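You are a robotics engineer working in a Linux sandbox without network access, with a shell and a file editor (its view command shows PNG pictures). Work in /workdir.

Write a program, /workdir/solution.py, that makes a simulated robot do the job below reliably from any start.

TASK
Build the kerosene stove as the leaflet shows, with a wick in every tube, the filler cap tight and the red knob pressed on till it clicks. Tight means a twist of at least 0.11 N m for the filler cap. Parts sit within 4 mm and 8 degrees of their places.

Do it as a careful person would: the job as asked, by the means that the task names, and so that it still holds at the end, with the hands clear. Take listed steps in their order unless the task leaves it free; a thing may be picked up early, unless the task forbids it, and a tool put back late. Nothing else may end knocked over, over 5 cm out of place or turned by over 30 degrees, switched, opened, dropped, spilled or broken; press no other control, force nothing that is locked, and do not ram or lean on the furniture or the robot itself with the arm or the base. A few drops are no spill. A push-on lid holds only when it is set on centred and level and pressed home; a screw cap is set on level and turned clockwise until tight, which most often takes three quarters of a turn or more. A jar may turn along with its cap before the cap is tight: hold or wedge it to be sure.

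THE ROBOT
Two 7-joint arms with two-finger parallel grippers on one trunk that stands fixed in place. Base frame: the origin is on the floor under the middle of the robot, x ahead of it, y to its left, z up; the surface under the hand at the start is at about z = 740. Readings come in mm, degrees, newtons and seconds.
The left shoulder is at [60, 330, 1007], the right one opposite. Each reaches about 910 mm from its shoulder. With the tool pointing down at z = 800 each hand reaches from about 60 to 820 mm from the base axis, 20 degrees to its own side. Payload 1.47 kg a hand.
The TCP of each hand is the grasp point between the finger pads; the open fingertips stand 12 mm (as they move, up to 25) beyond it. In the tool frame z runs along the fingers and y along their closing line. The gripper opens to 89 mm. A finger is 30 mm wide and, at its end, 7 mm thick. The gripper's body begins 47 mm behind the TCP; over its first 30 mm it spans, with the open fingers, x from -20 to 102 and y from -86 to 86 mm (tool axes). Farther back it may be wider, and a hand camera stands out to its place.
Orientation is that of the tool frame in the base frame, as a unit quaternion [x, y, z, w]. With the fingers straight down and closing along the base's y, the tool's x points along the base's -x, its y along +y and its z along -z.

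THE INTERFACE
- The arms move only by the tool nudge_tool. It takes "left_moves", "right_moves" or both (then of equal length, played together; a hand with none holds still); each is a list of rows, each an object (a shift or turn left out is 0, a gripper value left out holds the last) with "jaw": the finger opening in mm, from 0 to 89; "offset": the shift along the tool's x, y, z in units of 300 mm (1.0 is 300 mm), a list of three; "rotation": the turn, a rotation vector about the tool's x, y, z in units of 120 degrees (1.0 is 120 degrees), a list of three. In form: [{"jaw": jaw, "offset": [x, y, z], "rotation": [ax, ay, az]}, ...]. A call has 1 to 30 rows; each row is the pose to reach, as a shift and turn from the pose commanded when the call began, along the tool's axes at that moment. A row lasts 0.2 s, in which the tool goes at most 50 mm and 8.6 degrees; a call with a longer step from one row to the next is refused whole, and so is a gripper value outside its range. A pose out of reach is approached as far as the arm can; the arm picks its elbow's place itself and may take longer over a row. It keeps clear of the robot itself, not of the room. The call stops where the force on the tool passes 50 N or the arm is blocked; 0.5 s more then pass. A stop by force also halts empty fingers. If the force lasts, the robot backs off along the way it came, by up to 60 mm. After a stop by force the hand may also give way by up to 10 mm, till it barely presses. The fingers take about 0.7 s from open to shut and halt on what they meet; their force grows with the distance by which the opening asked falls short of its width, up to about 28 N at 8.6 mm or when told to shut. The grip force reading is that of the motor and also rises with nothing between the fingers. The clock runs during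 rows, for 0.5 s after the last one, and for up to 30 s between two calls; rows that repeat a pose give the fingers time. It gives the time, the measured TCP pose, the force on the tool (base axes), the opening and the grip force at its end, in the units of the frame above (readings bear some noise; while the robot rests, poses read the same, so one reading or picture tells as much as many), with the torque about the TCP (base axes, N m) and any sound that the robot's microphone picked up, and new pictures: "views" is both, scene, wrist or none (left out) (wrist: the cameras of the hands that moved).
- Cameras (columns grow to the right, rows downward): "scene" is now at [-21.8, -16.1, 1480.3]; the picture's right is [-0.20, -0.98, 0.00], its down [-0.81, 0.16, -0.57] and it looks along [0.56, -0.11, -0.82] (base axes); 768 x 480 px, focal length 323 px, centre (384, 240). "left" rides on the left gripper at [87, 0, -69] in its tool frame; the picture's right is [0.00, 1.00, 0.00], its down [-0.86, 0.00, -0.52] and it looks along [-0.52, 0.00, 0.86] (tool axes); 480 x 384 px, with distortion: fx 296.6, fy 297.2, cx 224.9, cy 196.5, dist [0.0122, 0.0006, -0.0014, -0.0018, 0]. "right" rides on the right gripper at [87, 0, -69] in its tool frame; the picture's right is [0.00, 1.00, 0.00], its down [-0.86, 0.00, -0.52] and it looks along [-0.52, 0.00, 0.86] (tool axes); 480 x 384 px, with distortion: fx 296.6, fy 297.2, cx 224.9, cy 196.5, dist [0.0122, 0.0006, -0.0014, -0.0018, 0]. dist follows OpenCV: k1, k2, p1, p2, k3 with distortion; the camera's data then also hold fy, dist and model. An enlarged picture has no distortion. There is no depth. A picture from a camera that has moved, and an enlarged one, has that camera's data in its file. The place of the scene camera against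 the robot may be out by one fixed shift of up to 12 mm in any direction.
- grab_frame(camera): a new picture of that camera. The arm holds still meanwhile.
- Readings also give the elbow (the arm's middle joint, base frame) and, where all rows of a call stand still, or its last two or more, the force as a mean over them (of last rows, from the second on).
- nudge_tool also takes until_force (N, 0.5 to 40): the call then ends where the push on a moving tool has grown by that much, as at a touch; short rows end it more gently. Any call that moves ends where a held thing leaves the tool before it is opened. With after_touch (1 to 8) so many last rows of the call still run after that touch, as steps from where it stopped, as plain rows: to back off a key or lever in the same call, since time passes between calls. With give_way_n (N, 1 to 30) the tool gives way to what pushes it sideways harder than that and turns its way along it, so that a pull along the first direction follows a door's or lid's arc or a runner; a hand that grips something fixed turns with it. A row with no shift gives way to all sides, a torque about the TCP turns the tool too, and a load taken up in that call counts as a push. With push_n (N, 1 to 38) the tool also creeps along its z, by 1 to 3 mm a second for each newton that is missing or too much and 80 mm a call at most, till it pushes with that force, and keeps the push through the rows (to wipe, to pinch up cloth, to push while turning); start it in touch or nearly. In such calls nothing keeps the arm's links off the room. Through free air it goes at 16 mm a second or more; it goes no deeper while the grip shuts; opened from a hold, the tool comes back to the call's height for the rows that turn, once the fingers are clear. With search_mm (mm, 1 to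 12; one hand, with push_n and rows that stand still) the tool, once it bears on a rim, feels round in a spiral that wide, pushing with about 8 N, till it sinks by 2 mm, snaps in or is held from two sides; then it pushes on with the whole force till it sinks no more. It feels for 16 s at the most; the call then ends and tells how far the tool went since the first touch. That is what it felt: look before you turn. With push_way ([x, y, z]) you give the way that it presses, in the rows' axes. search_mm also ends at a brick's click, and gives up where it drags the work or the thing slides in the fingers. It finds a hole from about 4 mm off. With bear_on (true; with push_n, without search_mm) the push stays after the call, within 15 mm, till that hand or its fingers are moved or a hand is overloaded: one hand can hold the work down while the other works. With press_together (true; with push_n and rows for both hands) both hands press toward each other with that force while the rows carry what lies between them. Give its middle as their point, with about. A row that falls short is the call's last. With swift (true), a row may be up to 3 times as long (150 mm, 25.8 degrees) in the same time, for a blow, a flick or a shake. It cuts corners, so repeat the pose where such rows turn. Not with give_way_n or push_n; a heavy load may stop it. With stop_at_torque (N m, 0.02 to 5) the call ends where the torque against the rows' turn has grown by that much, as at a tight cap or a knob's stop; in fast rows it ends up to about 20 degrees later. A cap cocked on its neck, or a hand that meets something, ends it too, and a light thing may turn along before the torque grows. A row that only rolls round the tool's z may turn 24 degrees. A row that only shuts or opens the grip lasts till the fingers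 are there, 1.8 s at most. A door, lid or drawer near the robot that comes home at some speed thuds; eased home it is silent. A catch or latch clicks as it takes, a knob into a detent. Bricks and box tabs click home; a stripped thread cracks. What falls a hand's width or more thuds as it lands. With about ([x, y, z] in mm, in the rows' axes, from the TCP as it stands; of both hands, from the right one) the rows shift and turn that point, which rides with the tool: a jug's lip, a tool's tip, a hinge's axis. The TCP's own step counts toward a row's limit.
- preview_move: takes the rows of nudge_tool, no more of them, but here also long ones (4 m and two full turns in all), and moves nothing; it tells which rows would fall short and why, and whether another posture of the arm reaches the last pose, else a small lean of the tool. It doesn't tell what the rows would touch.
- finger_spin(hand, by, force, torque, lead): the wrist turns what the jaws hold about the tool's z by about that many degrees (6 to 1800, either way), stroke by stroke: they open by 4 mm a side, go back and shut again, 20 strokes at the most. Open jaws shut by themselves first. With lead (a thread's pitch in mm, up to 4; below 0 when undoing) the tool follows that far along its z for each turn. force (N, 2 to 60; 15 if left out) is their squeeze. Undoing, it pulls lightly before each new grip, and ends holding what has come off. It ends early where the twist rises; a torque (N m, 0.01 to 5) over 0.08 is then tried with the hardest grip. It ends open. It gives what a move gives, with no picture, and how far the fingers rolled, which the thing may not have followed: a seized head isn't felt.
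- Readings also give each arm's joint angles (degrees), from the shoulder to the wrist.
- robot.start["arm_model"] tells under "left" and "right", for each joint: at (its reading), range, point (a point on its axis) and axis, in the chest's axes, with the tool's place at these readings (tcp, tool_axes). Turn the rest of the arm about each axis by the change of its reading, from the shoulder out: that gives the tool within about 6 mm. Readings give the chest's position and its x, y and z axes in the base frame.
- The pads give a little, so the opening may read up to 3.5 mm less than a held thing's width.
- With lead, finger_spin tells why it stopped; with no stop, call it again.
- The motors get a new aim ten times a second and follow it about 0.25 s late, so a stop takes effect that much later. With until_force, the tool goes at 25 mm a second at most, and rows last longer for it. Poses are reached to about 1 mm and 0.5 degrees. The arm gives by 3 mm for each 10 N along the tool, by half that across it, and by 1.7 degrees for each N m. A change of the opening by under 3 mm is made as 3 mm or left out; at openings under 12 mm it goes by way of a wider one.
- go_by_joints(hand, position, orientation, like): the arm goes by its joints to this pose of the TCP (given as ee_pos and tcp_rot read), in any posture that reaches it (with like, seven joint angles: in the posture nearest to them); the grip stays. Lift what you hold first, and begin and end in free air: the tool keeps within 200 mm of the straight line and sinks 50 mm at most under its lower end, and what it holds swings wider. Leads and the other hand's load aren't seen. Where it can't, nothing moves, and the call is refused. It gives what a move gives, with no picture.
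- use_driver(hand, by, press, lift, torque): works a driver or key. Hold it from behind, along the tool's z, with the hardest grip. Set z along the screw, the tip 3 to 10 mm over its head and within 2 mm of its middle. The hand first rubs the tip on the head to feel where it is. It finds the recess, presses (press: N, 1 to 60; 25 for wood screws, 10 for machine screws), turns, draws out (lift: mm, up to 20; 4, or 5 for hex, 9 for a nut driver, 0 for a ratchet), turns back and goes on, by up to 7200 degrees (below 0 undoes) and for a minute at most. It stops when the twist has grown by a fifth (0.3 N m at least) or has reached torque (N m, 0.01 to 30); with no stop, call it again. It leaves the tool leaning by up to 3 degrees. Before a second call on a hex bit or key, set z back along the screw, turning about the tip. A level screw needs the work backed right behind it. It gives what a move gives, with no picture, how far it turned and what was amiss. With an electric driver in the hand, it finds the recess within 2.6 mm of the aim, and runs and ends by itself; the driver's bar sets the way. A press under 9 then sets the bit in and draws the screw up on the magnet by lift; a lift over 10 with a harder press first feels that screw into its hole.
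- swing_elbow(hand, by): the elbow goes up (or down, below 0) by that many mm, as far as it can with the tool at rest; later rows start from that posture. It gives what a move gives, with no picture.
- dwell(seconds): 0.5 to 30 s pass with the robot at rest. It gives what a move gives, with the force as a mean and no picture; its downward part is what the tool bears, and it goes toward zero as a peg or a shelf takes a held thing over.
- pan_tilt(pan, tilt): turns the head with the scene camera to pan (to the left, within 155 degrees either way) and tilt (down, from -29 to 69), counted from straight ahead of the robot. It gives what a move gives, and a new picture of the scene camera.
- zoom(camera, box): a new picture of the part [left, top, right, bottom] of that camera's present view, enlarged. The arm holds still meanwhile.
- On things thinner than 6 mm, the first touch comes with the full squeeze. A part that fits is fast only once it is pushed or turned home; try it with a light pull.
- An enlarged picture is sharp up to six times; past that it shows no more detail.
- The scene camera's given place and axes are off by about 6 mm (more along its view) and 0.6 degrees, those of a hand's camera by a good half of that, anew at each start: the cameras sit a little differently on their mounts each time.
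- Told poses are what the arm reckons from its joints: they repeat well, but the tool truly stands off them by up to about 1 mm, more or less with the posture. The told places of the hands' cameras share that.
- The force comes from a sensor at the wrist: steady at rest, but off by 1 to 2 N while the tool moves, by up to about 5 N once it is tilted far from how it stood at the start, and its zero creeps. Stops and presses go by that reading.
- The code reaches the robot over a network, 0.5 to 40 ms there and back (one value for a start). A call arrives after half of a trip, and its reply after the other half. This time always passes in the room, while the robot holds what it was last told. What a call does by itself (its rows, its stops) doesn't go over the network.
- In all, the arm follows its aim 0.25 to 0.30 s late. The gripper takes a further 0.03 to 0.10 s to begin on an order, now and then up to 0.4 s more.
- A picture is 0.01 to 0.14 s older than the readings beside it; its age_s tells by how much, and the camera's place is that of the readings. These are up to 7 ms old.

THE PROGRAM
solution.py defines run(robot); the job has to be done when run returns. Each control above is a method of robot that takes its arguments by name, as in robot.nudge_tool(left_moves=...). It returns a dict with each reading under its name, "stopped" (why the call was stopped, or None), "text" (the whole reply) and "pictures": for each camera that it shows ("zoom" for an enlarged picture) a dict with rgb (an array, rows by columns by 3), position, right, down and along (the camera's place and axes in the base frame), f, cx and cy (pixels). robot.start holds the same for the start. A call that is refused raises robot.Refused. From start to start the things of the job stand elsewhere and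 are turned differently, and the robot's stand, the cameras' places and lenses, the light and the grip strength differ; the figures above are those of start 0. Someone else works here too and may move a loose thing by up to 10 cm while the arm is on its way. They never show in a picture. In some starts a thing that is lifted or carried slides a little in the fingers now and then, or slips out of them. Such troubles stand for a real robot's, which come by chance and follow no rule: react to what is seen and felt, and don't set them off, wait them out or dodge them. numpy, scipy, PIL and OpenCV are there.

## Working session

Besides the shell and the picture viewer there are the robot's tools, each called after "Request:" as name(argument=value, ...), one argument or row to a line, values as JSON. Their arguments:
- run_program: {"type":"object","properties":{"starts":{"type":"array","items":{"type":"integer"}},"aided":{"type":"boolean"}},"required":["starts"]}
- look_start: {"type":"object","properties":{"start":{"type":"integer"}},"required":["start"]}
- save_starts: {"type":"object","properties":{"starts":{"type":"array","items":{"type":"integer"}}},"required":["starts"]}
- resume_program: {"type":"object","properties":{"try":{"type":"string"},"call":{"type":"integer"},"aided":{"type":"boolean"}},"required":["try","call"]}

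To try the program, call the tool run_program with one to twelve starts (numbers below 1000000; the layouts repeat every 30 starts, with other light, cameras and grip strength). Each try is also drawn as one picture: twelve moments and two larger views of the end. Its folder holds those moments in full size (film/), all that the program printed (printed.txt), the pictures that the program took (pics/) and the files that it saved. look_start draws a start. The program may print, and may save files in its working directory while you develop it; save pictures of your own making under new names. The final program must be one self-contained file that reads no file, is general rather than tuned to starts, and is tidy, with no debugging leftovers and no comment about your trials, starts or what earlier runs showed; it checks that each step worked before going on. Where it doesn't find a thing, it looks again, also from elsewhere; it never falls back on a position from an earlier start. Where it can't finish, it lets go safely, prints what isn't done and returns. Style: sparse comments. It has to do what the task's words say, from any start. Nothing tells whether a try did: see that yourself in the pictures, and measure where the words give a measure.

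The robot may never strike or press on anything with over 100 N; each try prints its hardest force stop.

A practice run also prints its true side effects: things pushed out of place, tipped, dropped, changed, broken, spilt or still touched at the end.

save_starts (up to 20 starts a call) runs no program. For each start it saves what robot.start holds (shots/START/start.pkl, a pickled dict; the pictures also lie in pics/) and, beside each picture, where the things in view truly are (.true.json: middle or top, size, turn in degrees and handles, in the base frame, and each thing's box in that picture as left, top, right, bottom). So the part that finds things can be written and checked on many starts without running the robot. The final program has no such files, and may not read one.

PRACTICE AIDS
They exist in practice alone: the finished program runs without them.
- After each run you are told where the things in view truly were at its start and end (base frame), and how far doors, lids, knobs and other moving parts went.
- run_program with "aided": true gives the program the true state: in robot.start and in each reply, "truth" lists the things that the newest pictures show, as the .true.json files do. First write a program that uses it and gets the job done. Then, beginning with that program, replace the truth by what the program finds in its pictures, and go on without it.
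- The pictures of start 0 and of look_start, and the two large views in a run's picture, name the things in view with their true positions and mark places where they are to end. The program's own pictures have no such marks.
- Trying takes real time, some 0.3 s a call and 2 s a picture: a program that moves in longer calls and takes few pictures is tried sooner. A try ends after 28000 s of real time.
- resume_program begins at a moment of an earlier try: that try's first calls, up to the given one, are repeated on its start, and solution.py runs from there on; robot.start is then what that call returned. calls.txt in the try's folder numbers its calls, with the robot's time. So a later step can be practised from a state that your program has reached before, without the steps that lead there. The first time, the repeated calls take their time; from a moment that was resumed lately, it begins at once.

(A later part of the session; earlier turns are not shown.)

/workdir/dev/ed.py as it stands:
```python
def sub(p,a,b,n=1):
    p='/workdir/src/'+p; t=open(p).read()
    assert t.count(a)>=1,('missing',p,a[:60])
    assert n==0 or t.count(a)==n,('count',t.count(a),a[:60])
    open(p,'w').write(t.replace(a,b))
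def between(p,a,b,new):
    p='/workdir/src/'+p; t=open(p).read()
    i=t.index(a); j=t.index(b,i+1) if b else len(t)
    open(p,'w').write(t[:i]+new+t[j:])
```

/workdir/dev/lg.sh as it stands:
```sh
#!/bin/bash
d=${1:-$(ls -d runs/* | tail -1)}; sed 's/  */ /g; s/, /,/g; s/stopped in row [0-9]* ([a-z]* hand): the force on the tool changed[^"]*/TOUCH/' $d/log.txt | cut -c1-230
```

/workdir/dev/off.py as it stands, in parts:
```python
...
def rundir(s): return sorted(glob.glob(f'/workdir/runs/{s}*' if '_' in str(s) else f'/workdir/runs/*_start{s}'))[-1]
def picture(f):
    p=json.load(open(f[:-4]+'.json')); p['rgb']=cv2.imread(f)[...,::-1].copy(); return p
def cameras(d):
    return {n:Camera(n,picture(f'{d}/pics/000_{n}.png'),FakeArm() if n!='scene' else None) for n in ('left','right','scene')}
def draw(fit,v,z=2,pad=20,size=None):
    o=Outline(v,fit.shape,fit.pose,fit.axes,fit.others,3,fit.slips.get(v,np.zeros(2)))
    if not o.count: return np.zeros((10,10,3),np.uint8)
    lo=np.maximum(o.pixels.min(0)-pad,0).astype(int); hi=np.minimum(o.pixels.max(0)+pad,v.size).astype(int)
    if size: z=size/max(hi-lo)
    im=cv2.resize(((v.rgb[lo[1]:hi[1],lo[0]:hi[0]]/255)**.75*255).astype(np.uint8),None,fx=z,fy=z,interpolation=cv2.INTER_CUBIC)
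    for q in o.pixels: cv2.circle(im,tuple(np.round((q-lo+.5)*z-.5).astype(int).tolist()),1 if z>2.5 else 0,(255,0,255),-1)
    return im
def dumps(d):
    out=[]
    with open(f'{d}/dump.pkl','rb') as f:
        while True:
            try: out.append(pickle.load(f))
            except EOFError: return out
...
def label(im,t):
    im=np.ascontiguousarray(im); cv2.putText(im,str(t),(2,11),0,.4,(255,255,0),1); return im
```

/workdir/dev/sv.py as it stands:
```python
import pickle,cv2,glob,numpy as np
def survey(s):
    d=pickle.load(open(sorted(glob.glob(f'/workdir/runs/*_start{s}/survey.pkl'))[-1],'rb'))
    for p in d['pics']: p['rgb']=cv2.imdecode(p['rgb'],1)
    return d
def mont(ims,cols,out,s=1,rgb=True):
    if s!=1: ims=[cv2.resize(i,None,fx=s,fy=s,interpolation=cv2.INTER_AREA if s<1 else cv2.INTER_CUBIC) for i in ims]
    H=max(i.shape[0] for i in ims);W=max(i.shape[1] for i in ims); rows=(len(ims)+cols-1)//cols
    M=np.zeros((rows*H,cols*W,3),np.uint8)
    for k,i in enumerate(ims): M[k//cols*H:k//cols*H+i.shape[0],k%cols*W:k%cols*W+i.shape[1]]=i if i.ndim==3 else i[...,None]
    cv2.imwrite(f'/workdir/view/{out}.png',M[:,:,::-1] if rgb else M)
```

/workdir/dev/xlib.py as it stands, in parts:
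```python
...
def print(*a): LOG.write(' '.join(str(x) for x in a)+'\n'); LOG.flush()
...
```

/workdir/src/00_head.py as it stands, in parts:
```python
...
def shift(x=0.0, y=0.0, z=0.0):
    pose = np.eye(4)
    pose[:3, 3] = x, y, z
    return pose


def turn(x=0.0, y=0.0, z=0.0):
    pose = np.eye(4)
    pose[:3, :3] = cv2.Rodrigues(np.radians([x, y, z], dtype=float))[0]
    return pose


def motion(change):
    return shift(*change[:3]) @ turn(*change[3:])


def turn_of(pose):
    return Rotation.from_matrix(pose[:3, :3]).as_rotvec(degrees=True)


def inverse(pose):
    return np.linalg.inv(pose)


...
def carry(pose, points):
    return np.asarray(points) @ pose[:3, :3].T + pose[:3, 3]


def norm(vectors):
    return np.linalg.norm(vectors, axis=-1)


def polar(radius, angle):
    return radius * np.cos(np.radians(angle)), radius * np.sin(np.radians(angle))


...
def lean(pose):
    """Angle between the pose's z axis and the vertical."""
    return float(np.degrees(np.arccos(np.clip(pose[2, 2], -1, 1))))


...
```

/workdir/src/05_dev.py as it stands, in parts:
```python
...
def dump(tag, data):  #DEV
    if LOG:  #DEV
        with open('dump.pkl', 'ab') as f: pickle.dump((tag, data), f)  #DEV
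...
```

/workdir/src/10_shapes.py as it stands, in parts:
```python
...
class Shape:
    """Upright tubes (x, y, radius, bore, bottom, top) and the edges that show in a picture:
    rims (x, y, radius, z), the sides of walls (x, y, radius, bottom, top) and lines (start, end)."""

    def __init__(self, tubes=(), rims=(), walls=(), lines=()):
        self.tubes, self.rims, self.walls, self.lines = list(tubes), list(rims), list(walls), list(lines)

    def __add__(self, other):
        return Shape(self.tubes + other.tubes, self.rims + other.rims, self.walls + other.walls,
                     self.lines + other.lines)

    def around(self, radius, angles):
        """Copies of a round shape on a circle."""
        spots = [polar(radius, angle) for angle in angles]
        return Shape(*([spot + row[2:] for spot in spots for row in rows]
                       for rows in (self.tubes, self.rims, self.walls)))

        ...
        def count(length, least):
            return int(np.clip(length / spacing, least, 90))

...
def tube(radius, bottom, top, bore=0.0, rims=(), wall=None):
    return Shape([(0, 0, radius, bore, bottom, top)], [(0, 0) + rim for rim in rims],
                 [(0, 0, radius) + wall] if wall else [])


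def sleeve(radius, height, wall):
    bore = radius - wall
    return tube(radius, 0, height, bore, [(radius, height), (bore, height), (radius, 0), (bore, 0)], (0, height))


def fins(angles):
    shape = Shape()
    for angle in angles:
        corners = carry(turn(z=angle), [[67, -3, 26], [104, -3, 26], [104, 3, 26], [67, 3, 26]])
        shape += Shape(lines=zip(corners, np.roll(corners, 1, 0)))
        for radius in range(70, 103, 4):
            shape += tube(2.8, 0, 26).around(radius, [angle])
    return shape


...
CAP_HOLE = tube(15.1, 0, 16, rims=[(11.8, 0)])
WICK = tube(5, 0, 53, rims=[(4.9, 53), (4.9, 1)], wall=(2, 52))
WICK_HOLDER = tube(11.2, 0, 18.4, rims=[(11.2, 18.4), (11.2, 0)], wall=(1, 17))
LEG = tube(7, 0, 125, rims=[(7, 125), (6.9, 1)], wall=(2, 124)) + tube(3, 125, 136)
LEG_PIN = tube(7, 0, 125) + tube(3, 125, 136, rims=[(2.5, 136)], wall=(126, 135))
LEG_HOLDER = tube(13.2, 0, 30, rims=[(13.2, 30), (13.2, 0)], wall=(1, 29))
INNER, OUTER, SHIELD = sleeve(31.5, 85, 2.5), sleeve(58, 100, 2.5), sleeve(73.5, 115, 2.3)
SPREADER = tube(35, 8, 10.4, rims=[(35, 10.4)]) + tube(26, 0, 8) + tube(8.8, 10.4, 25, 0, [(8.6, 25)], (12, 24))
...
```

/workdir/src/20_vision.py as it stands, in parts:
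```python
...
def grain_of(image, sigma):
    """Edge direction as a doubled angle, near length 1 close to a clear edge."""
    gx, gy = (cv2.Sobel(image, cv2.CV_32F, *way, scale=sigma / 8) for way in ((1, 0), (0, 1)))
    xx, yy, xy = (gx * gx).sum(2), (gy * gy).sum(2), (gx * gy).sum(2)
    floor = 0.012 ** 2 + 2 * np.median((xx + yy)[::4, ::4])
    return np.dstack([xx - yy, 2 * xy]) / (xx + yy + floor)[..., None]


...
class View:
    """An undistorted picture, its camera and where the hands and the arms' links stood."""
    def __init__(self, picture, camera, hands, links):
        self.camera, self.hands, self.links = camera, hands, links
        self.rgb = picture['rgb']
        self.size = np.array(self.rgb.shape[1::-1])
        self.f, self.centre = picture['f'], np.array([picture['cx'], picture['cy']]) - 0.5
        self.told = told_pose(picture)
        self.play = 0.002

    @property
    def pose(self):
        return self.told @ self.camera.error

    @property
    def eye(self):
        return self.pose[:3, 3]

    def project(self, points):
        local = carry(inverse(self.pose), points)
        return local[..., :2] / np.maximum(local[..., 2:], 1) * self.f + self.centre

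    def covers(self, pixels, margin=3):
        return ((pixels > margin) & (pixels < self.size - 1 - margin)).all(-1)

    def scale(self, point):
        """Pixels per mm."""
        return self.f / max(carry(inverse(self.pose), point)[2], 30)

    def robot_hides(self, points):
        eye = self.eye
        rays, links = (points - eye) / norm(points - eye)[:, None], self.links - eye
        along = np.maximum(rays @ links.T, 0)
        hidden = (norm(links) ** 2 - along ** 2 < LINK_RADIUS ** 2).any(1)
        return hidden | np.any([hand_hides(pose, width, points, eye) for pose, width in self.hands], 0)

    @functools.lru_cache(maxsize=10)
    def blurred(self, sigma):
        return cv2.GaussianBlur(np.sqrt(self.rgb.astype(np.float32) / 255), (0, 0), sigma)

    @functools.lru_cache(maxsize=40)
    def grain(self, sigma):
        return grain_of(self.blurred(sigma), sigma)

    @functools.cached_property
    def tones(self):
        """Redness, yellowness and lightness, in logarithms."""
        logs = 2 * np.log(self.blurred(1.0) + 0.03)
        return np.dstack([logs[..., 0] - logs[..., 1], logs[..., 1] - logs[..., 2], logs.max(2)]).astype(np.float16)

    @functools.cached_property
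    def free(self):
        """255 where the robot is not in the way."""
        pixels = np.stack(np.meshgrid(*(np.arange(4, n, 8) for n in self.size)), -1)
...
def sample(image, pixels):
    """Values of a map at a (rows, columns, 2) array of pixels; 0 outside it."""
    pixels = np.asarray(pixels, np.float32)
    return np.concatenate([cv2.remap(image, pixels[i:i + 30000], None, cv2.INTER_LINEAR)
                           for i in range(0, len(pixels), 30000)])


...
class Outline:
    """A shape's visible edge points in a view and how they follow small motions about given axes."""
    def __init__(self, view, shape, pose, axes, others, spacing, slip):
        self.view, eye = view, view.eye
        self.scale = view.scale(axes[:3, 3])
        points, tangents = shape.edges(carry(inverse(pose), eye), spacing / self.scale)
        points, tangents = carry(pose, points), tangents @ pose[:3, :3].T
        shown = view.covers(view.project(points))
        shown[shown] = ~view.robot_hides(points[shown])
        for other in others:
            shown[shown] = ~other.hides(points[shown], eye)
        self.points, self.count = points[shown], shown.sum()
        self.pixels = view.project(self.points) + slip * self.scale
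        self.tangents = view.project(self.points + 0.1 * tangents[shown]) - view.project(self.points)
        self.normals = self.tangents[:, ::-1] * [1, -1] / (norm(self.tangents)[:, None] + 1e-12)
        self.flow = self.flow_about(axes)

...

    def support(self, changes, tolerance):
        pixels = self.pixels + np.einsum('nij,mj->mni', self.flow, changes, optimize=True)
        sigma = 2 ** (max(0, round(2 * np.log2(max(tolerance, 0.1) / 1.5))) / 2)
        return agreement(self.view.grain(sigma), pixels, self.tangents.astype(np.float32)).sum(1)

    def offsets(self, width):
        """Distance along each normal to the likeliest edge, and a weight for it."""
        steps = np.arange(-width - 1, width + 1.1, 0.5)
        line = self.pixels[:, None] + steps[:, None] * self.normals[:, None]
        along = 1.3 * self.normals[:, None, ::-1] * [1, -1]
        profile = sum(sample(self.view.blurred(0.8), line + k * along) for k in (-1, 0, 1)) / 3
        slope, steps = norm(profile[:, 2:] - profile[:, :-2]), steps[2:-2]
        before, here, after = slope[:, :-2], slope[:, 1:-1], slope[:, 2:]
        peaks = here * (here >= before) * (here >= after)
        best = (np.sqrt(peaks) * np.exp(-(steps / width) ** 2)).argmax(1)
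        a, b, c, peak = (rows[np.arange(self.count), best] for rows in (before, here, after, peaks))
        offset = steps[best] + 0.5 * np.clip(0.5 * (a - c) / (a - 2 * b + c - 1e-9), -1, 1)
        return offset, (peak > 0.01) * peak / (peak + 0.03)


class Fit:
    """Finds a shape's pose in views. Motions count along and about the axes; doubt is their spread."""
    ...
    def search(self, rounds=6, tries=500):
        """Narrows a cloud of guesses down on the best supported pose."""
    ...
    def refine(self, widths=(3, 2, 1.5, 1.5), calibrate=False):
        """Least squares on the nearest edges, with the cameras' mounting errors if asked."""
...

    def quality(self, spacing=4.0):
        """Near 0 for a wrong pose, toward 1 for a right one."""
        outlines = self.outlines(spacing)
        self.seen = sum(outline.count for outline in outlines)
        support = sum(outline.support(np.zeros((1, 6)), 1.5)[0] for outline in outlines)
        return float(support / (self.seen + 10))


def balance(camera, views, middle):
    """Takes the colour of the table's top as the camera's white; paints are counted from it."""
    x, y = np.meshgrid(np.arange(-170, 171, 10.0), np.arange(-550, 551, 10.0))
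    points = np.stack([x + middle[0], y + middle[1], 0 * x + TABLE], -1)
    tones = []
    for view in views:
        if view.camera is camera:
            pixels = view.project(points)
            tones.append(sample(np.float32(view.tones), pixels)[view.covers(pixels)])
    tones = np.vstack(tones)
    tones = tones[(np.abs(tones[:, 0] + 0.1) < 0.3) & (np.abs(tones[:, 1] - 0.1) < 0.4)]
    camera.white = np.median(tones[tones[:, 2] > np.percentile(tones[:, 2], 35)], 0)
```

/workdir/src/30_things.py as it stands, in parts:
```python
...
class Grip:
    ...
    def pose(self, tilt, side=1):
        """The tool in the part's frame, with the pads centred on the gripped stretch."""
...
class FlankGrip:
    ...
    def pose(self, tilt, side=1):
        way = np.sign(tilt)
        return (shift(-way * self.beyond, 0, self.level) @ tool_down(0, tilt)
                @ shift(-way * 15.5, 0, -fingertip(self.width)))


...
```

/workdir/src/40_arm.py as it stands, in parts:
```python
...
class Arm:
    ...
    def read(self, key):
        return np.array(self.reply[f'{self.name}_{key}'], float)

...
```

```bash
cd /workdir && grep -il "slip\|lost\|dropp" runs/*/printed.txt | while read f; do echo $f $(grep -i "slip\|lost\|dropp" $f | cut -c1-80| head -3); done; bash dev/lg.sh runs/022_start129 | grep -B12 -A3 "slipped" | cut -c1-200;  bash dev/lg.sh runs/022_start114 | grep -B6 -A12 "slipped" | cut -c1-200; bash dev/lg.sh runs/021_start85 | grep -B4 -A14 "slipped" | cut -c1-200
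```

```text
runs/021_start85/printed.txt Trying again: the flame spreader slipped out of the fingers.
runs/022_start114/printed.txt Trying again: the heat shield slipped out of the fingers.
runs/022_start129/printed.txt Trying again: the filler cap slipped out of the fingers.
 travel right at 1150 2 2 to [592.78 68.84 806.98]
 play26 t 390.8 r [591.6,69.5,806.3] y160 l22 F [0.3,-0.5,-0.3] Tz 0.03 w 45.5 q [24,44,22,86,-48,49,91] b35 e [-1.2 0.7 -0.7] 
 settle [-1.5 -0.21 0.12] [ 0.01 0.06 -0.01]
 play3 t 391.9 r [593.1,68.8,806.4] y160 l22 F [0.1,-0.5,-0.3] Tz 0.04 w 45.5 q [24,44,22,86,-48,49,91] b35 e [ 0.3 -0. -0.6] 
 fit13 refit q 0.79 [('r',153,0.8),('s',31,0.71)] at [598.86 66.17 740.13] d [-0.54 -0.78 -0.75] rot [-0.3 0.4 0. ] lean 0.0 sd [0.44 0.42 0.16 0.1 0.1 ]
 play3 t 393.6 r [593.0,68.9,806.3] y160 l22 F [0.3,-0.5,-0.1] Tz 0.02 w 45.5 q [24,44,22,86,-47,50,90] b36 e [0.3 0.5 0. ] 
 play9 t 396.0 r [593.5,68.5,772.0] y160 l22 F [0.1,-0.7,-0.1] Tz 0.04 w 45.5 q [25,48,20,85,-49,47,92] b33 e [ 0.8 0.1 -0.3] 
 play3 t 397.3 r [593.4,68.5,772.1] y160 l22 F [0.1,-0.5,-0.2] Tz 0.03 w 30.8 q [25,48,20,85,-49,47,92] b33 e [ 0.7 0.1 -0.2] 
 play5 t 398.9 r [593.4,68.5,817.7] y160 l22 F [0.5,-0.6,-0.7] Tz 0.03 w 30.8 q [23,44,24,85,-47,52,90] b37 e [0.7 0.1 0.4] 
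spin cost 5.1 rise 0.0 spin 205
 travel right at 898 2 2 to [763.33 -71.1 858.13]
 play16 t 401.3 r [656.1,16.8,898.3] y169 l22 F [0.1,-0.4,-0.2] Tz 0.03 w 0.0 q [14,39,27,81,-41,53,68] b43 e [-107.2 87.9 40.2] ['stopped in row 7 (right hand): the held thing left the tool; the comm
TROUBLE the filler cap slipped out of the fingers
==== filler cap go 2 t 401 cpu 112
 play9 t 404.4 r [655.9,17.4,953.1] y169 l22 F [0.3,-0.6,-0.5] Tz 0.03 w 0.0 q [14,36,28,77,-38,59,64] b49 e [-0.2 0.6 -0.2] ['heard: thud,thud']
 play3 t 405.9 r [655.9,17.4,953.1] y169 l22 F [0.3,-0.8,-0.5] Tz 0.03 w 29.9 q [14,36,28,77,-38,59,64] b49 e [-0.2 0.6 -0.2] 
 play16 t 1044.9 r [732.6,-411.4,906.8] y130 l19 F [0.7,-0.3,0.4] Tz -0.04 w 20.0 q [-11,37,12,78,-27,57,60] b51 e [ 0. -0. 0.7] 
 fit115 refit q 0.82 [('r',282,0.8),('s',335,0.85)] at [ 666.96 -461.03 746.21] d [ 0.78 -0.31 0.06] rot [-0.1 -0.1 0. ] lean 5.2 sd [0.29 0.3 0.14 0.06 0.07]
 play3 t 1046.6 r [733.6,-411.3,906.8] y130 l19 F [0.5,-0.1,0.4] Tz -0.03 w 20.0 q [-10,37,12,77,-27,58,60] b51 e [0.4 0. 0.7] 
 play10 t 1049.2 r [730.1,-410.9,870.7] y130 l19 F [0.5,-0.1,0.6] Tz -0.03 w 20.0 q [-10,39,11,81,-28,53,62] b47 e [0.2 0.1 0.5] 
 play3 t 1050.8 r [730.3,-411.0,870.7] y130 l19 F [1.2,-0.6,0.5] Tz 0.0 w 3.7 q [-10,39,11,81,-28,53,62] b47 e [0.4 0. 0.5] 
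 play5 t 1052.4 r [730.8,-411.2,916.0] y130 l19 F [0.6,-0.2,0.2] Tz -0.03 w 0.0 q [-10,36,11,78,-27,58,60] b52 e [ 0.9 -0.2 0.8] ['stopped in row 5 (right hand): the held thing left the tool; the comm
TROUBLE the heat shield slipped out of the fingers
==== heat shield go 1 t 1052 cpu 236
 play3 t 1053.8 l [329.9,369.9,1150.0] y-90 l0 F [0.4,-0.1,0.2] Tz 0.0 w 29.6 q [-9,-36,0,118,0,97,81] b82 e [-0.1 -0.2 0.3] 
 play9 t 1056.9 r [730.7,-410.7,971.2] y130 l19 F [0.4,-0.2,0.1] Tz -0.02 w 0.0 q [-9,34,11,72,-25,65,57] b59 e [-0.1 0.5 0.2] 
 play3 t 1058.5 r [730.3,-411.6,971.2] y130 l19 F [0.2,0.1,0.2] Tz -0.02 w 30.0 q [-10,34,11,72,-25,65,57] b59 e [-0.5 -0.4 0.2] 
 travel right at 1150 2 2 to [ 330. -370. 1150.]
 play20 t 1063.2 r [330.0,-369.9,1150.3] y90 l0 F [0.5,-0.2,0.4] Tz -0.01 w 30.0 q [-18,-36,5,118,3,98,76] b82 e [0. 0.1 0.3] 
 travel right at 1150 2 2 to [ 641.59 -323.56 1119.23]
 play23 t 1070.1 r [600.2,-329.3,1150.6] y-101 l0 F [0.3,0.0,0.5] Tz 0.0 w 30.0 q [0,17,0,64,0,98,-79] b81 e [-0.3 -0. 0.6] 
 play9 t 1072.4 r [641.5,-323.5,1119.3] y-77 l0 F [0.5,0.2,0.4] Tz 0.0 w 30.0 q [-1,26,3,57,-1,97,-101] b83 e [-0.1 0.1 0.1] 
 travel right at 1161 2 2 to [ 658.06 -460.07 1161.44]
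 play22 t 1077.7 r [658.4,-460.0,1161.2] y173 l20 F [0.7,0.1,0.4] Tz -0.02 w 30.0 q [-3,13,-11,75,5,72,-8] b72 e [ 0.3 0.1 -0.2] 
 travel right at 1161 2 2 to [ 587.45 -575.13 1119.23]
 play5 t 723.6 r [462.0,-189.7,830.3] y-150 l0 F [0.1,0.5,0.7] Tz 0.0 w 17.7 q [-18,5,38,136,-5,39,-6] b39 
spin cost 0.1 rise 0.0 spin 115
 travel right at 968 back 0 to [482.05 18.69 948.29]
 play18 t 725.3 r [461.8,-189.7,934.4] y-150 l0 F [-0.2,0.2,1.9] Tz 0.0 w 0.0 q [-18,-7,36,129,5,56,-15] b57 ['stopped in row 5 (right hand): the held thing left the tool; the commanded pose is now th
TROUBLE the flame spreader slipped out of the fingers
==== flame spreader go 1 t 725 cpu 144
 play3 t 726.7 l [329.6,369.8,1150.2] y-90 l0 F [0.4,0.3,-0.1] Tz 0.0 w 29.7 q [-21,-37,7,118,4,98,75] b82 
 play9 t 729.8 r [461.7,-189.9,989.5] y-150 l0 F [0.2,0.5,1.4] Tz 0.0 w 0.0 q [-18,-11,35,123,7,66,-16] b66 
 play3 t 731.4 r [461.6,-189.9,989.4] y-150 l0 F [0.0,0.7,1.5] Tz 0.0 w 29.9 q [-18,-11,35,123,7,66,-16] b66 
 travel right at 1150 back 0 to [ 330. -370. 1150.]
 play26 t 737.3 r [330.1,-370.4,1149.7] y90 l0 F [0.3,0.2,1.9] Tz 0.0 w 29.9 q [-47,-41,21,118,14,100,62] b82 
 untwist t 738.8 r [330.2,-370.5,1150.3] y90 l0 F [0.3,0.5,1.5] Tz 0.0 w 29.9 q [-9,-36,0,118,0,97,80] b82 
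 travel right at 1208 back 0 to [ 397.25 -123.6 1208.32]
 play26 t 745.8 r [377.9,-194.8,1207.2] y-108 l0 F [0.1,0.6,1.3] Tz 0.01 w 29.9 q [29,-19,-4,95,-1,103,-47] b77 
 play11 t 748.6 r [396.7,-122.7,1206.8] y-46 l0 F [0.1,0.4,1.4] Tz 0.01 w 29.9 q [38,-9,-6,87,-1,102,-101] b77 
 settle [1.03 0.23 1.52] [ 0.11 -0.04 0.14]
 play3 t 749.8 r [398.0,-123.9,1208.3] y-45 l0 F [0.0,0.7,1.3] Tz 0.01 w 29.9 q [38,-9,-6,86,-1,102,-102] b77 
 travel right at 1230 back 0 to [ 497.69 -173.48 1229.75]
 play22 t 755.1 r [498.3,-173.1,1229.8] y-156 l0 F [0.4,0.5,1.2] Tz 0.0 w 29.9 q [29,8,-11,62,1,109,-5] b70 
```

View /workdir/runs/022_start129/film.png

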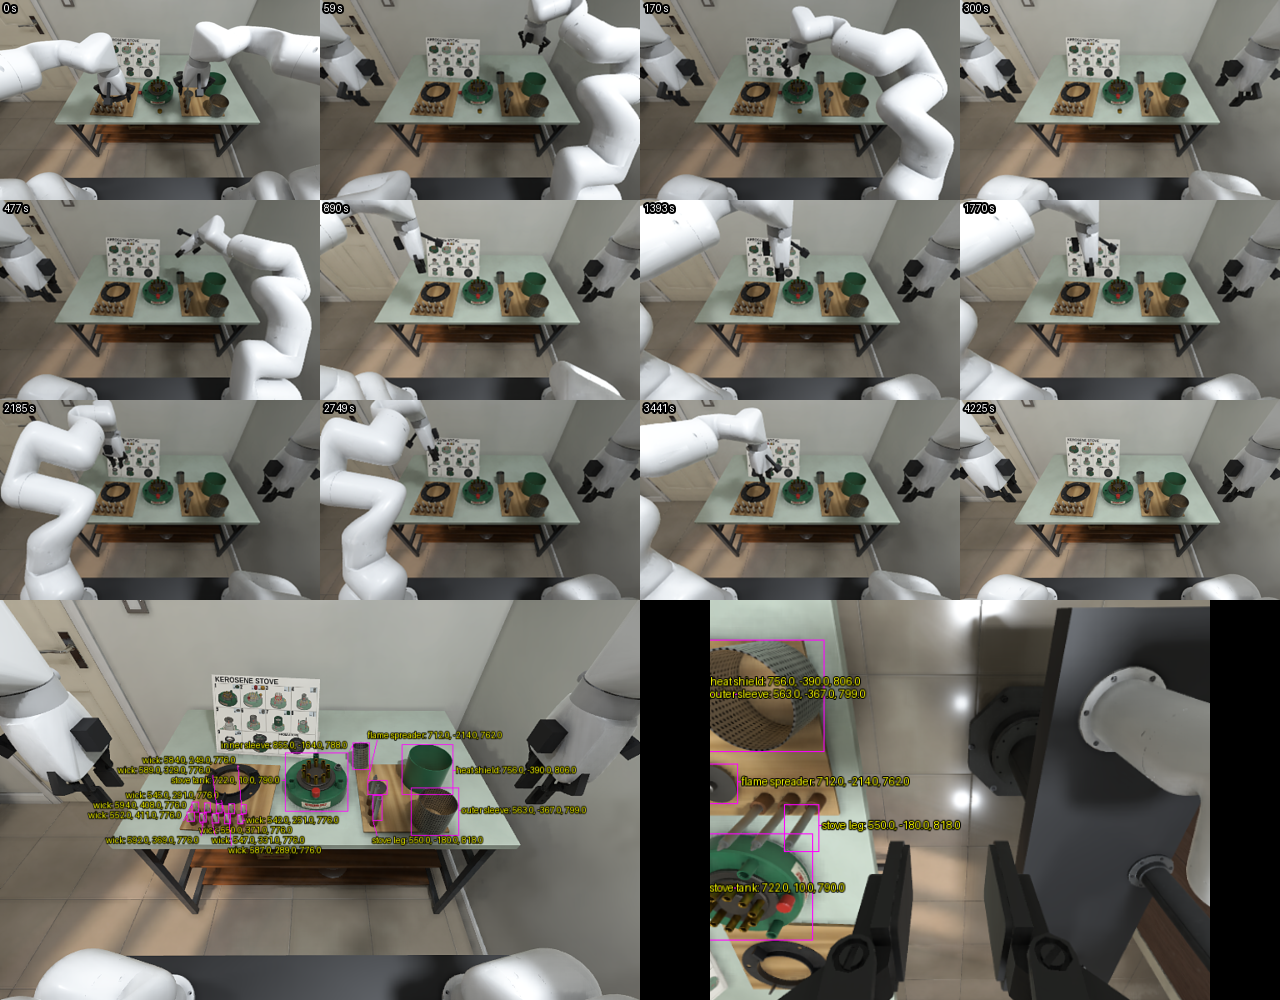

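```bash
cd /workdir && cat >> dev/off.py <<'EOF'
def _views(d,D):
    files=sorted(glob.glob(f'{d}/pics/*_zoom.png')); meta={m[0]:m for t,m in D if t=='view'}
    files=files[len(files)-len(meta):]
    cams=cameras(d)
    n=next(n for t,n in D if t=='bench')
    for k,c in cams.items(): c.white=n['cameras'][k][1]
    def view(i,pose,play):
        v=View(picture(files[i-1]),cams[meta[i][1]],*meta[i][2:4]); v.number=i; v.told=pose; v.play=play; return v
    return view
def thing(n,p): return (Leaflet if n=='LEAFLET_BULK' else Thing)(globals()[n],p)
def fits(s,want=lambda r:True,tag='fit'):
    """records of fits in a run, with views and others rebuilt"""
    d=rundir(s); D=dumps(d); view=_views(d,D)
    for t,r in D:
        if t==tag and want(r):
            r=dict(r,run=d.split('start')[1]); r['views']=[view(*v) for v in r['views']]; r['others']=[thing(*o) for o in r['others'] if o[0]]
            yield r
def asfit(r,pose=None):
    return Fit(globals()[r['shape']],r['pose'] if pose is None else pose,r['axes'],r['doubt'],r['views'],r['others'])
EOF
cat > dev/t16.py <<'EOF'
exec(open('/workdir/dev/off.py').read())
ims=[]
for s,ns in (('122',(68,75,97)),('121',(44,)),('123',(127,)),('117',None),('120',None)):
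    for r in fits(s,lambda r:(r['n'] in ns if ns else r['shape']=='LEG') and r['tag']=='held'):
        f=asfit(r,r['before'] if ns and r['n'] in (75,44,127) else None)
        ims.append(label(draw(f,r['views'][0],pad=30,size=480),f"{s} {r['n']}"))
        if not ns and len(ims) in (7,8): break
W=max(i.shape[1] for i in ims)
M=np.hstack([np.pad(i,((0,482-i.shape[0]),(0,4),(0,0))) for i in ims]); cv2.imwrite('/workdir/view/a.png',M[...,::-1]); print(M.shape)
EOF
python3 dev/t16.py
```

```text
(482, 1809, 3)
```

View /workdir/view/a.png

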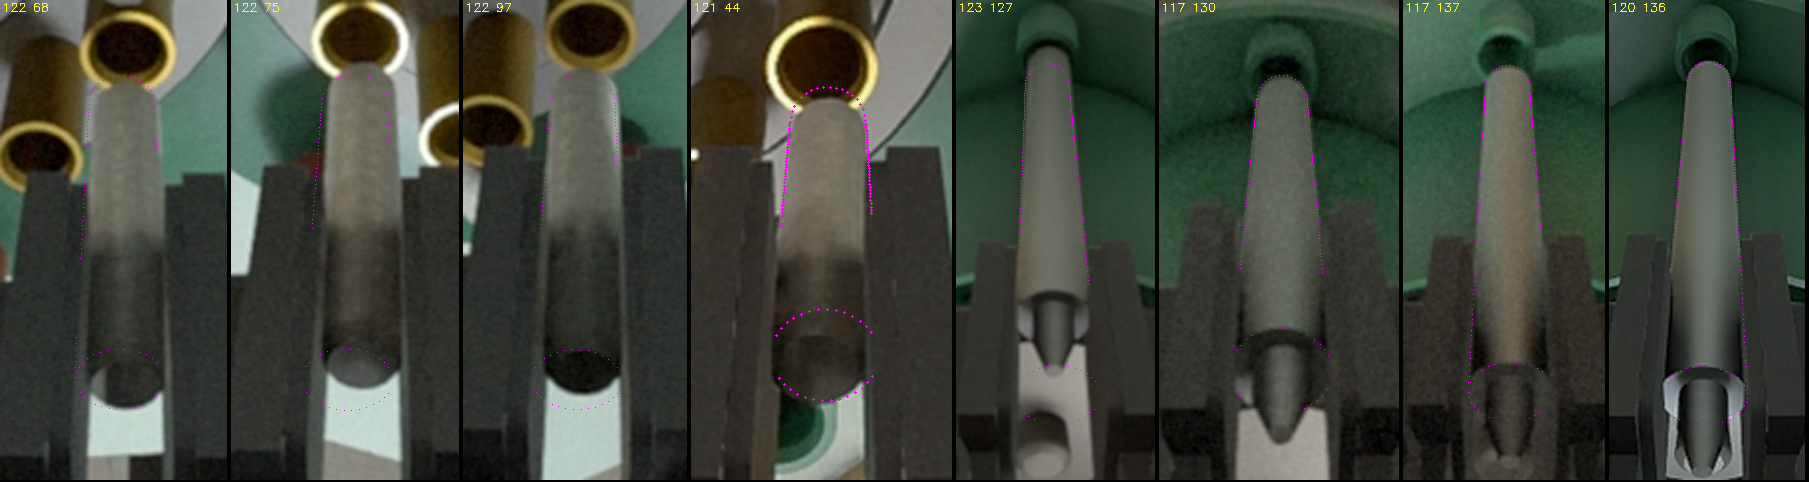

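```bash
cd /workdir && nproc && free -g | head -2 && cat > dev/t17.py <<'EOF'
exec(open('/workdir/dev/off.py').read())
import multiprocessing as mp
cv2.setNumThreads(1)
RUNS=['114','117','131','120','121','122','123']
def load(shape,tags,step=1):
    R=[r for s in RUNS for r in fits(s,lambda r:r['shape']==shape and r['tag'] in tags and r['q']>0.35 and norm(turn_of(r['pose']@inverse(r['before'])))<3.5)]
    return R[::step]
def score(make,p,R):
    sh=make(*p); qs=[]
    for r in R:
        f=Fit(sh,r['pose'],r['axes'],np.maximum(r['doubt'],[1.5,1.5,1.5,0.4,0.4,0]),r['views'],r['others']).refine((3,2,1.5)); qs.append(f.quality())
    return np.mean(qs)
def tune(make,p,steps,R,names):
    p=np.array(p,float); best=score(make,p,R); print('start',round(best,3),len(R))
    for k in (1,0.5):
        for i in range(len(p)):
            for sg in (1,-1):
                moved=False
                for _ in range(5):
                    q=p.copy(); q[i]+=sg*k*steps[i]; s=score(make,q,R)
                    if s>best+0.0005: best,p,moved=s,q,True
                    else: break
                if moved: break
        print(round(best,3),dict(zip(names.split(),p.round(2).tolist())),flush=True)
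if __name__=='__main__':
  if sys.argv[1]=='wick':
    mk=lambda r,rt,zt,rb,zb: tube(r,0,53,rims=[(rt,zt),(rb,zb)],wall=(2,51))
    for tags,st in ((('held',),4),(('refit','seated'),8)):
        tune(mk,[5,4.9,53,4.9,1],[.15,.2,.5,.2,.5],load('WICK',tags,st),'r rt zt rb zb')
  if sys.argv[1]=='leg':
    mk=lambda r,rt,zt,rb,zb,rp,zp,r2,z2: tube(r,0,zt,rims=[(rt,zt),(rb,zb)],wall=(2,124))+tube(rp,zt,zp,wall=(zt+1,zp))+tube(r2,zp,z2,rims=[(r2,z2)])
    for tags,st in ((('held',),1),(('refit','seated'),2)):
        tune(mk,[7,7,125,6.9,1,3.3,132,1.5,138],[.15,.2,.5,.2,.5,.2,1,.3,1],load('LEG',tags,st),'r rt zt rb zb rp zp r2 z2')
EOF
(time python3 dev/t17.py wick) > /tmp/o1 2>&1 & python3 dev/t17.py leg > /tmp/o2 2>&1; wait; cat /tmp/o1 /tmp/o2
```

```text
2
               total        used        free      shared  buff/cache   available
Mem:               3           0           3           0           0           3
start 0.654 20
0.733 {'r': 5.0, 'rt': 3.9, 'zt': 52.5, 'rb': 4.9, 'zb': 2.0}
0.735 {'r': 5.0, 'rt': 3.9, 'zt': 52.5, 'rb': 5.0, 'zb': 2.25}
start 0.642 18
0.658 {'r': 4.85, 'rt': 4.9, 'zt': 52.5, 'rb': 4.9, 'zb': 1.0}
0.661 {'r': 4.85, 'rt': 4.9, 'zt': 52.75, 'rb': 4.9, 'zb': 1.0}

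real	0m36.367s
user	0m34.466s
sys	0m0.425s
start 0.757 23
0.769 {'r': 7.0, 'rt': 6.8, 'zt': 125.0, 'rb': 7.1, 'zb': 1.0, 'rp': 3.9, 'zp': 132.0, 'r2': 1.5, 'z2': 138.0}
0.769 {'r': 7.0, 'rt': 6.8, 'zt': 125.0, 'rb': 7.1, 'zb': 1.25, 'rp': 3.9, 'zp': 132.0, 'r2': 1.5, 'z2': 138.0}
start 0.71 19
0.731 {'r': 6.85, 'rt': 6.8, 'zt': 125.0, 'rb': 6.9, 'zb': 1.0, 'rp': 3.9, 'zp': 131.0, 'r2': 1.5, 'z2': 138.0}
0.731 {'r': 6.85, 'rt': 6.8, 'zt': 125.0, 'rb': 6.9, 'zb': 1.0, 'rp': 3.9, 'zp': 131.0, 'r2': 1.5, 'z2': 138.0}
```

```bash
cd /workdir && cat > /tmp/e4.py <<'EOF'
import sys; sys.path.insert(0,'/workdir/dev')
from ed import *
sub('10_shapes.py',"WICK = tube(5, 0, 53, rims=[(4.9, 53), (4.9, 1)], wall=(2, 52))","WICK = tube(5, 0, 52.4, rims=[(4.4, 52.4), (4.9, 2)], wall=(2, 51))")
between('10_shapes.py',"LEG = tube(7,","LEG_HOLDER =","""LEG_PIN = tube(7, 0, 125) + tube(3.9, 125, 131.5, wall=(126, 131.5)) + tube(1.5, 131.5, 138, rims=[(1.5, 138)])
LEG = LEG_PIN + Shape(rims=[(0, 0, 6.8, 125), (0, 0, 7, 1)], walls=[(0, 0, 7, 2, 124)])
""")
EOF
python3 /tmp/e4.py; cat > dev/t18.py <<'EOF'
exec(open('/workdir/dev/off.py').read())
import copy
cv2.setNumThreads(1)
RUNS=['114','117','131','120','121','122','123']
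def prep(v,mode,mm,point):
    k=int(mm*v.scale(point))|1
    w=View.__new__(View); w.__dict__.update({a:b for a,b in v.__dict__.items() if a not in('tones','free')})
    ker=cv2.getStructuringElement(cv2.MORPH_ELLIPSE,(k,k))
    if k>1:
        w.rgb={'none':lambda:v.rgb,'close':lambda:cv2.morphologyEx(v.rgb,cv2.MORPH_CLOSE,ker),'open':lambda:cv2.morphologyEx(v.rgb,cv2.MORPH_OPEN,ker),
           'median':lambda:cv2.medianBlur(v.rgb,k),'gauss':lambda:cv2.GaussianBlur(v.rgb,(0,0),k/4)}[mode]()
    return w
shape=sys.argv[1]
R=[r for s in RUNS for r in fits(s,lambda r:r['shape']==shape)]
print(len(R))
for mode,mm in (('none',1),('close',3),('close',4.5),('open',3),('open',5),('median',4),('median',7),('gauss',3),('gauss',5)):
    rows=[]; dice=np.random.default_rng(0)
    for r in R:
        top=carry(r['pose'],[0,0,85]); vs=[prep(v,mode,mm,top) for v in r['views'][:1]]
        sh=globals()[shape]; D=[2,2,2,1,1,0]
        f=Fit(sh,r['pose'],r['pose']@shift(z=60),D,vs,r['others']).search().refine(); q=f.quality()
        errs=[]; fq=[]
        for i in range(3):
            p=r['pose']@shift(z=60)@motion(dice.normal(0,[3,3,4,2,2,0]))@shift(z=-60)
            g=Fit(sh,p,p@shift(z=60),[3,3,4,2,2,0],vs,r['others']).search().refine(); errs.append(norm(g.pose[:3,3]-f.pose[:3,3]))
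        p=r['pose']@shift(*polar(14,dice.uniform(0,360)),0); fq=Fit(sh,p,p@shift(z=60),D,vs,r['others']).search().refine().quality()
        rows.append((q,fq,np.median(errs),max(errs),*(f.pose[:3,3]-r['pose'][:3,3])))
    a=np.array(rows); print(mode,mm,'q min %.2f med %.2f'%(a[:,0].min(),np.median(a[:,0])),'false med %.2f max %.2f'%(np.median(a[:,1]),a[:,1].max()),'err med %.2f'%np.median(a[:,2]),'bad',(a[:,3]>2).sum(),'dz %.2f sd'%a[:,6].mean(),a[:,4:].std(0),flush=True)
EOF
python3 dev/t18.py INNER > /tmp/o1 2>&1 & python3 dev/t18.py OUTER > /tmp/o2 2>&1; wait; cat /tmp/o1 /tmp/o2
```

```text
23
none 1 q min 0.31 med 0.56 false med 0.18 max 0.33 err med 0.06 bad 11 dz -0.03 sd [0.29 0.31 0.35]
close 3 q min 0.30 med 0.54 false med 0.14 max 0.66 err med 0.05 bad 4 dz 0.15 sd [0.48 0.31 0.3 ]
close 4.5 q min 0.38 med 0.54 false med 0.15 max 0.65 err med 0.06 bad 4 dz 0.25 sd [0.37 0.66 0.33]
open 3 q min 0.11 med 0.42 false med 0.18 max 0.39 err med 0.25 bad 12 dz -0.05 sd [0.39 0.43 0.85]
open 5 q min 0.11 med 0.32 false med 0.19 max 0.42 err med 1.54 bad 12 dz -0.35 sd [0.73 0.94 1.11]
median 4 q min 0.21 med 0.41 false med 0.18 max 0.51 err med 0.23 bad 10 dz 0.08 sd [0.7  0.59 1.35]
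median 7 q min 0.17 med 0.42 false med 0.15 max 0.43 err med 0.95 bad 11 dz -0.49 sd [1.19 1.33 1.55]
gauss 3 q min 0.11 med 0.35 false med 0.17 max 0.37 err med 0.30 bad 13 dz -0.77 sd [0.81 0.67 1.2 ]
gauss 5 q min 0.15 med 0.40 false med 0.19 max 0.46 err med 2.05 bad 15 dz -1.29 sd [0.94 0.94 2.  ]
30
none 1 q min 0.47 med 0.65 false med 0.26 max 0.68 err med 0.04 bad 2 dz 0.45 sd [0.32 0.22 0.6 ]
close 3 q min 0.52 med 0.64 false med 0.26 max 0.68 err med 0.04 bad 1 dz 0.41 sd [0.33 0.26 0.55]
close 4.5 q min 0.53 med 0.63 false med 0.30 max 0.70 err med 0.04 bad 0 dz 0.39 sd [0.35 0.27 0.52]
open 3 q min 0.31 med 0.50 false med 0.23 max 0.58 err med 0.12 bad 8 dz 0.46 sd [0.38 0.34 0.68]
open 5 q min 0.25 med 0.45 false med 0.24 max 0.39 err med 0.14 bad 9 dz 1.03 sd [0.53 0.48 1.4 ]
median 4 q min 0.42 med 0.55 false med 0.24 max 0.63 err med 0.08 bad 2 dz 0.65 sd [0.41 0.35 0.76]
median 7 q min 0.35 med 0.47 false med 0.22 max 0.49 err med 0.13 bad 1 dz 0.35 sd [0.52 0.55 0.89]
gauss 3 q min 0.43 med 0.52 false med 0.25 max 0.68 err med 0.11 bad 4 dz 1.00 sd [0.41 0.36 0.73]
gauss 5 q min 0.34 med 0.47 false med 0.23 max 0.60 err med 0.19 bad 8 dz 0.94 sd [0.57 0.51 0.88]
```

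```bash
cd /workdir && cat > /tmp/e5.py <<'EOF'
import sys; sys.path.insert(0,'/workdir/dev')
from ed import *
sub('10_shapes.py','''and lines (start, end)."""

    def __init__(self, tubes=(), rims=(), walls=(), lines=()):
        self.tubes, self.rims, self.walls, self.lines = list(tubes), list(rims), list(walls), list(lines)
''','''and lines (start, end).
    Holes is the size of the dots on a perforated one."""

    def __init__(self, tubes=(), rims=(), walls=(), lines=(), holes=0.0):
        self.tubes, self.rims, self.walls, self.lines = list(tubes), list(rims), list(walls), list(lines)
        self.holes = holes
''')
between('10_shapes.py','def sleeve(radius, height, wall):','def fins(angles):','''def sleeve(radius, height, wall, holes=0.0):
    bore = radius - wall
    rims = [(0, 0, r, z) for r in (radius, bore) for z in (height, 0)]
    return Shape([(0, 0, radius, bore, 0, height)], rims, [(0, 0, radius, 0, height)], holes=holes)


''')
sub('10_shapes.py','sleeve(31.5, 85, 2.5), sleeve(58, 100, 2.5)','sleeve(31.5, 85, 2.5, 4.5), sleeve(58, 100, 2.5, 4.5)')
between('20_vision.py','''    @functools.lru_cache(maxsize=10)
    def blurred''','''    @functools.cached_property
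    def tones''','''    @functools.lru_cache(maxsize=6)
    def closed(self, holes):
        """The picture without dark dots of up to so many pixels."""
        return cv2.morphologyEx(self.rgb, cv2.MORPH_CLOSE, cv2.getStructuringElement(cv2.MORPH_ELLIPSE, (holes, holes)))

    @functools.lru_cache(maxsize=10)
    def blurred(self, sigma, holes=1):
        return cv2.GaussianBlur(np.sqrt(self.closed(holes).astype(np.float32) / 255), (0, 0), sigma)

    @functools.lru_cache(maxsize=40)
    def grain(self, sigma, holes):
        return grain_of(self.blurred(sigma, holes), sigma)

''')
sub('20_vision.py','''        shown = view.covers(view.project(points))
''','''        self.holes = int(shape.holes * view.scale(min(points, key=lambda point: -point[2], default=eye))) | 1
        shown = view.covers(view.project(points))
''')
sub('20_vision.py','''        self.holes = int(shape.holes * view.scale(min(points, key=lambda point: -point[2], default=eye))) | 1
''','''        self.holes = int(shape.holes * view.scale(points[points[:, 2].argmax()])) | 1 if len(points) else 1
''')
sub('20_vision.py','self.view.grain(sigma), pixels','self.view.grain(sigma, self.holes), pixels')
sub('20_vision.py','sample(self.view.blurred(0.8), line','sample(self.view.blurred(0.8, self.holes), line')
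sub('20_vision.py','''    def support(self, changes, tolerance):
        pixels = self.pixels + np.einsum('nij,mj->mni', self.flow, changes, optimize=True)
''','''    @property
    def traits(self):
        """Place and direction of each point, as coordinates in which to compare outlines."""
        x, y = self.normals.T
        return np.c_[self.pixels, 4 * (x * x - y * y), 8 * x * y]

    def support(self, changes, tolerance):
        return self.agreements(changes, tolerance).sum(1)

    def agreements(self, changes=np.zeros((1, 6)), tolerance=1.5):
        pixels = self.pixels + np.einsum('nij,mj->mni', self.flow, changes, optimize=True)
''')
sub('20_vision.py','pixels, self.tangents.astype(np.float32)).sum(1)','pixels, self.tangents.astype(np.float32))')
between('20_vision.py','    def quality(self, spacing=4.0):','def balance(','''    def quality(self, spacing=4.0):
        """Near 0 for a wrong pose, toward 1 for a right one. Edges that other things account for do not count."""
        self.seen = support = 0
        for outline in self.outlines(spacing):
            own = outline.view.known.query(outline.traits, distance_upper_bound=3)[0] > 3
            self.seen, support = self.seen + own.sum(), support + outline.agreements()[0, own].sum()
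        return float(support / (self.seen + 10))


''')
sub('20_vision.py','''        self.play = 0.002
''','''        self.play = 0.002
        self.known = cKDTree(np.zeros((0, 4)))
''')
sub('20_vision.py','''    def robot_hides(self, points):
''','''    def account_for(self, things):
        """Notes the edges of these things as known."""
        outlines = [Outline(self, thing.shape, thing.pose, thing.pose, [other for other in things if other is not thing],
                            2.0, np.zeros(2)) for thing in things if thing.shape.tubes]
        self.known = cKDTree(np.vstack([outline.traits for outline in outlines] + [np.zeros((0, 4))]))

    def robot_hides(self, points):
''')
EOF
python3 /tmp/e5.py; cat > dev/t19.py <<'EOF'
exec(open('/workdir/dev/off.py').read())
cv2.setNumThreads(1)
import collections
RUNS=['114','117','131','120','121','122','123']
shapes=sys.argv[2].split(',') ; step=int(sys.argv[1])
R=[]
for s in RUNS:
    last=-9
    for r in fits(s,lambda r:r['tag']=='held'):
        if r['n']>last+4 and r['shape'] in shapes and not (s=='123' and r['n']>126): R.append(r)
        last=r['n']
R=R[::step]; out=[]
for r in R:
    sh=globals()[r['shape']]; ax=r['axes']; off=r['doubt'][3]>2
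    D=[3,2,2.5,2.5,2,2*(r['shape']=='RING')] if off else [2,1.5,1.5,0.4,1.2,0]
    W=[5,3,5,5,6,4*(r['shape']=='RING')] if off else [3,1.5,4,1,6,0]
    true=Fit(sh,r['before'] if sh is WICK else r['pose'],ax,[2,1.5,2,.4,1,0] if not off else D,r['views'],r['others']).search().refine().pose
    empty=[v.known for v in r['views']]
    for v in r['views']: v.account_for(r['others'])
    known=[v.known for v in r['views']]
    for pz,pr in ((0,0),(4,0),(9,2),(15,-2),(2,7),(6,-10)):
        prior=shift(z=pz)@ax@turn(y=pr)@inverse(ax)@(r['before'] if sh in (WICK,LEG) else true)
        fs=[Fit(sh,shift(z=-z)@prior,ax,D,r['views'],r['others']).search().refine() for z in (0,6,12,18)]+[Fit(sh,shift(z=-3)@prior,ax,W,r['views'],r['others']).search(8).refine()]
        rows=[]
        for f in fs:
            qs=[]
            for kk in (empty,known):
                for v,k in zip(r['views'],kk): v.known=k
                qs+=[f.quality(),f.seen]
            ch=inverse(ax)@f.pose@inverse(prior)@ax; e=inverse(true)@f.pose
            rows.append(np.r_[qs,ch[:3,3],norm(turn_of(ch)),norm(e[:2,3]),e[2,3],lean(e)])
        out.append((r['run'],r['n'],r['shape'],pz,pr,np.array(rows)))
pickle.dump(out,open(f'/tmp/held_{shapes[0]}.pkl','wb')); print(len(R))
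EOF
time (python3 dev/t19.py 1 WICK > /tmp/o1 2>&1 & python3 dev/t19.py 1 LEG,KNOB,CAP,INNER,OUTER,SHIELD,SPREADER,RING > /tmp/o2 2>&1; wait); cat /tmp/o1 /tmp/o2
```

```text
70
66
real	6m55.706s
user	13m17.217s
sys	0m0.894s
```

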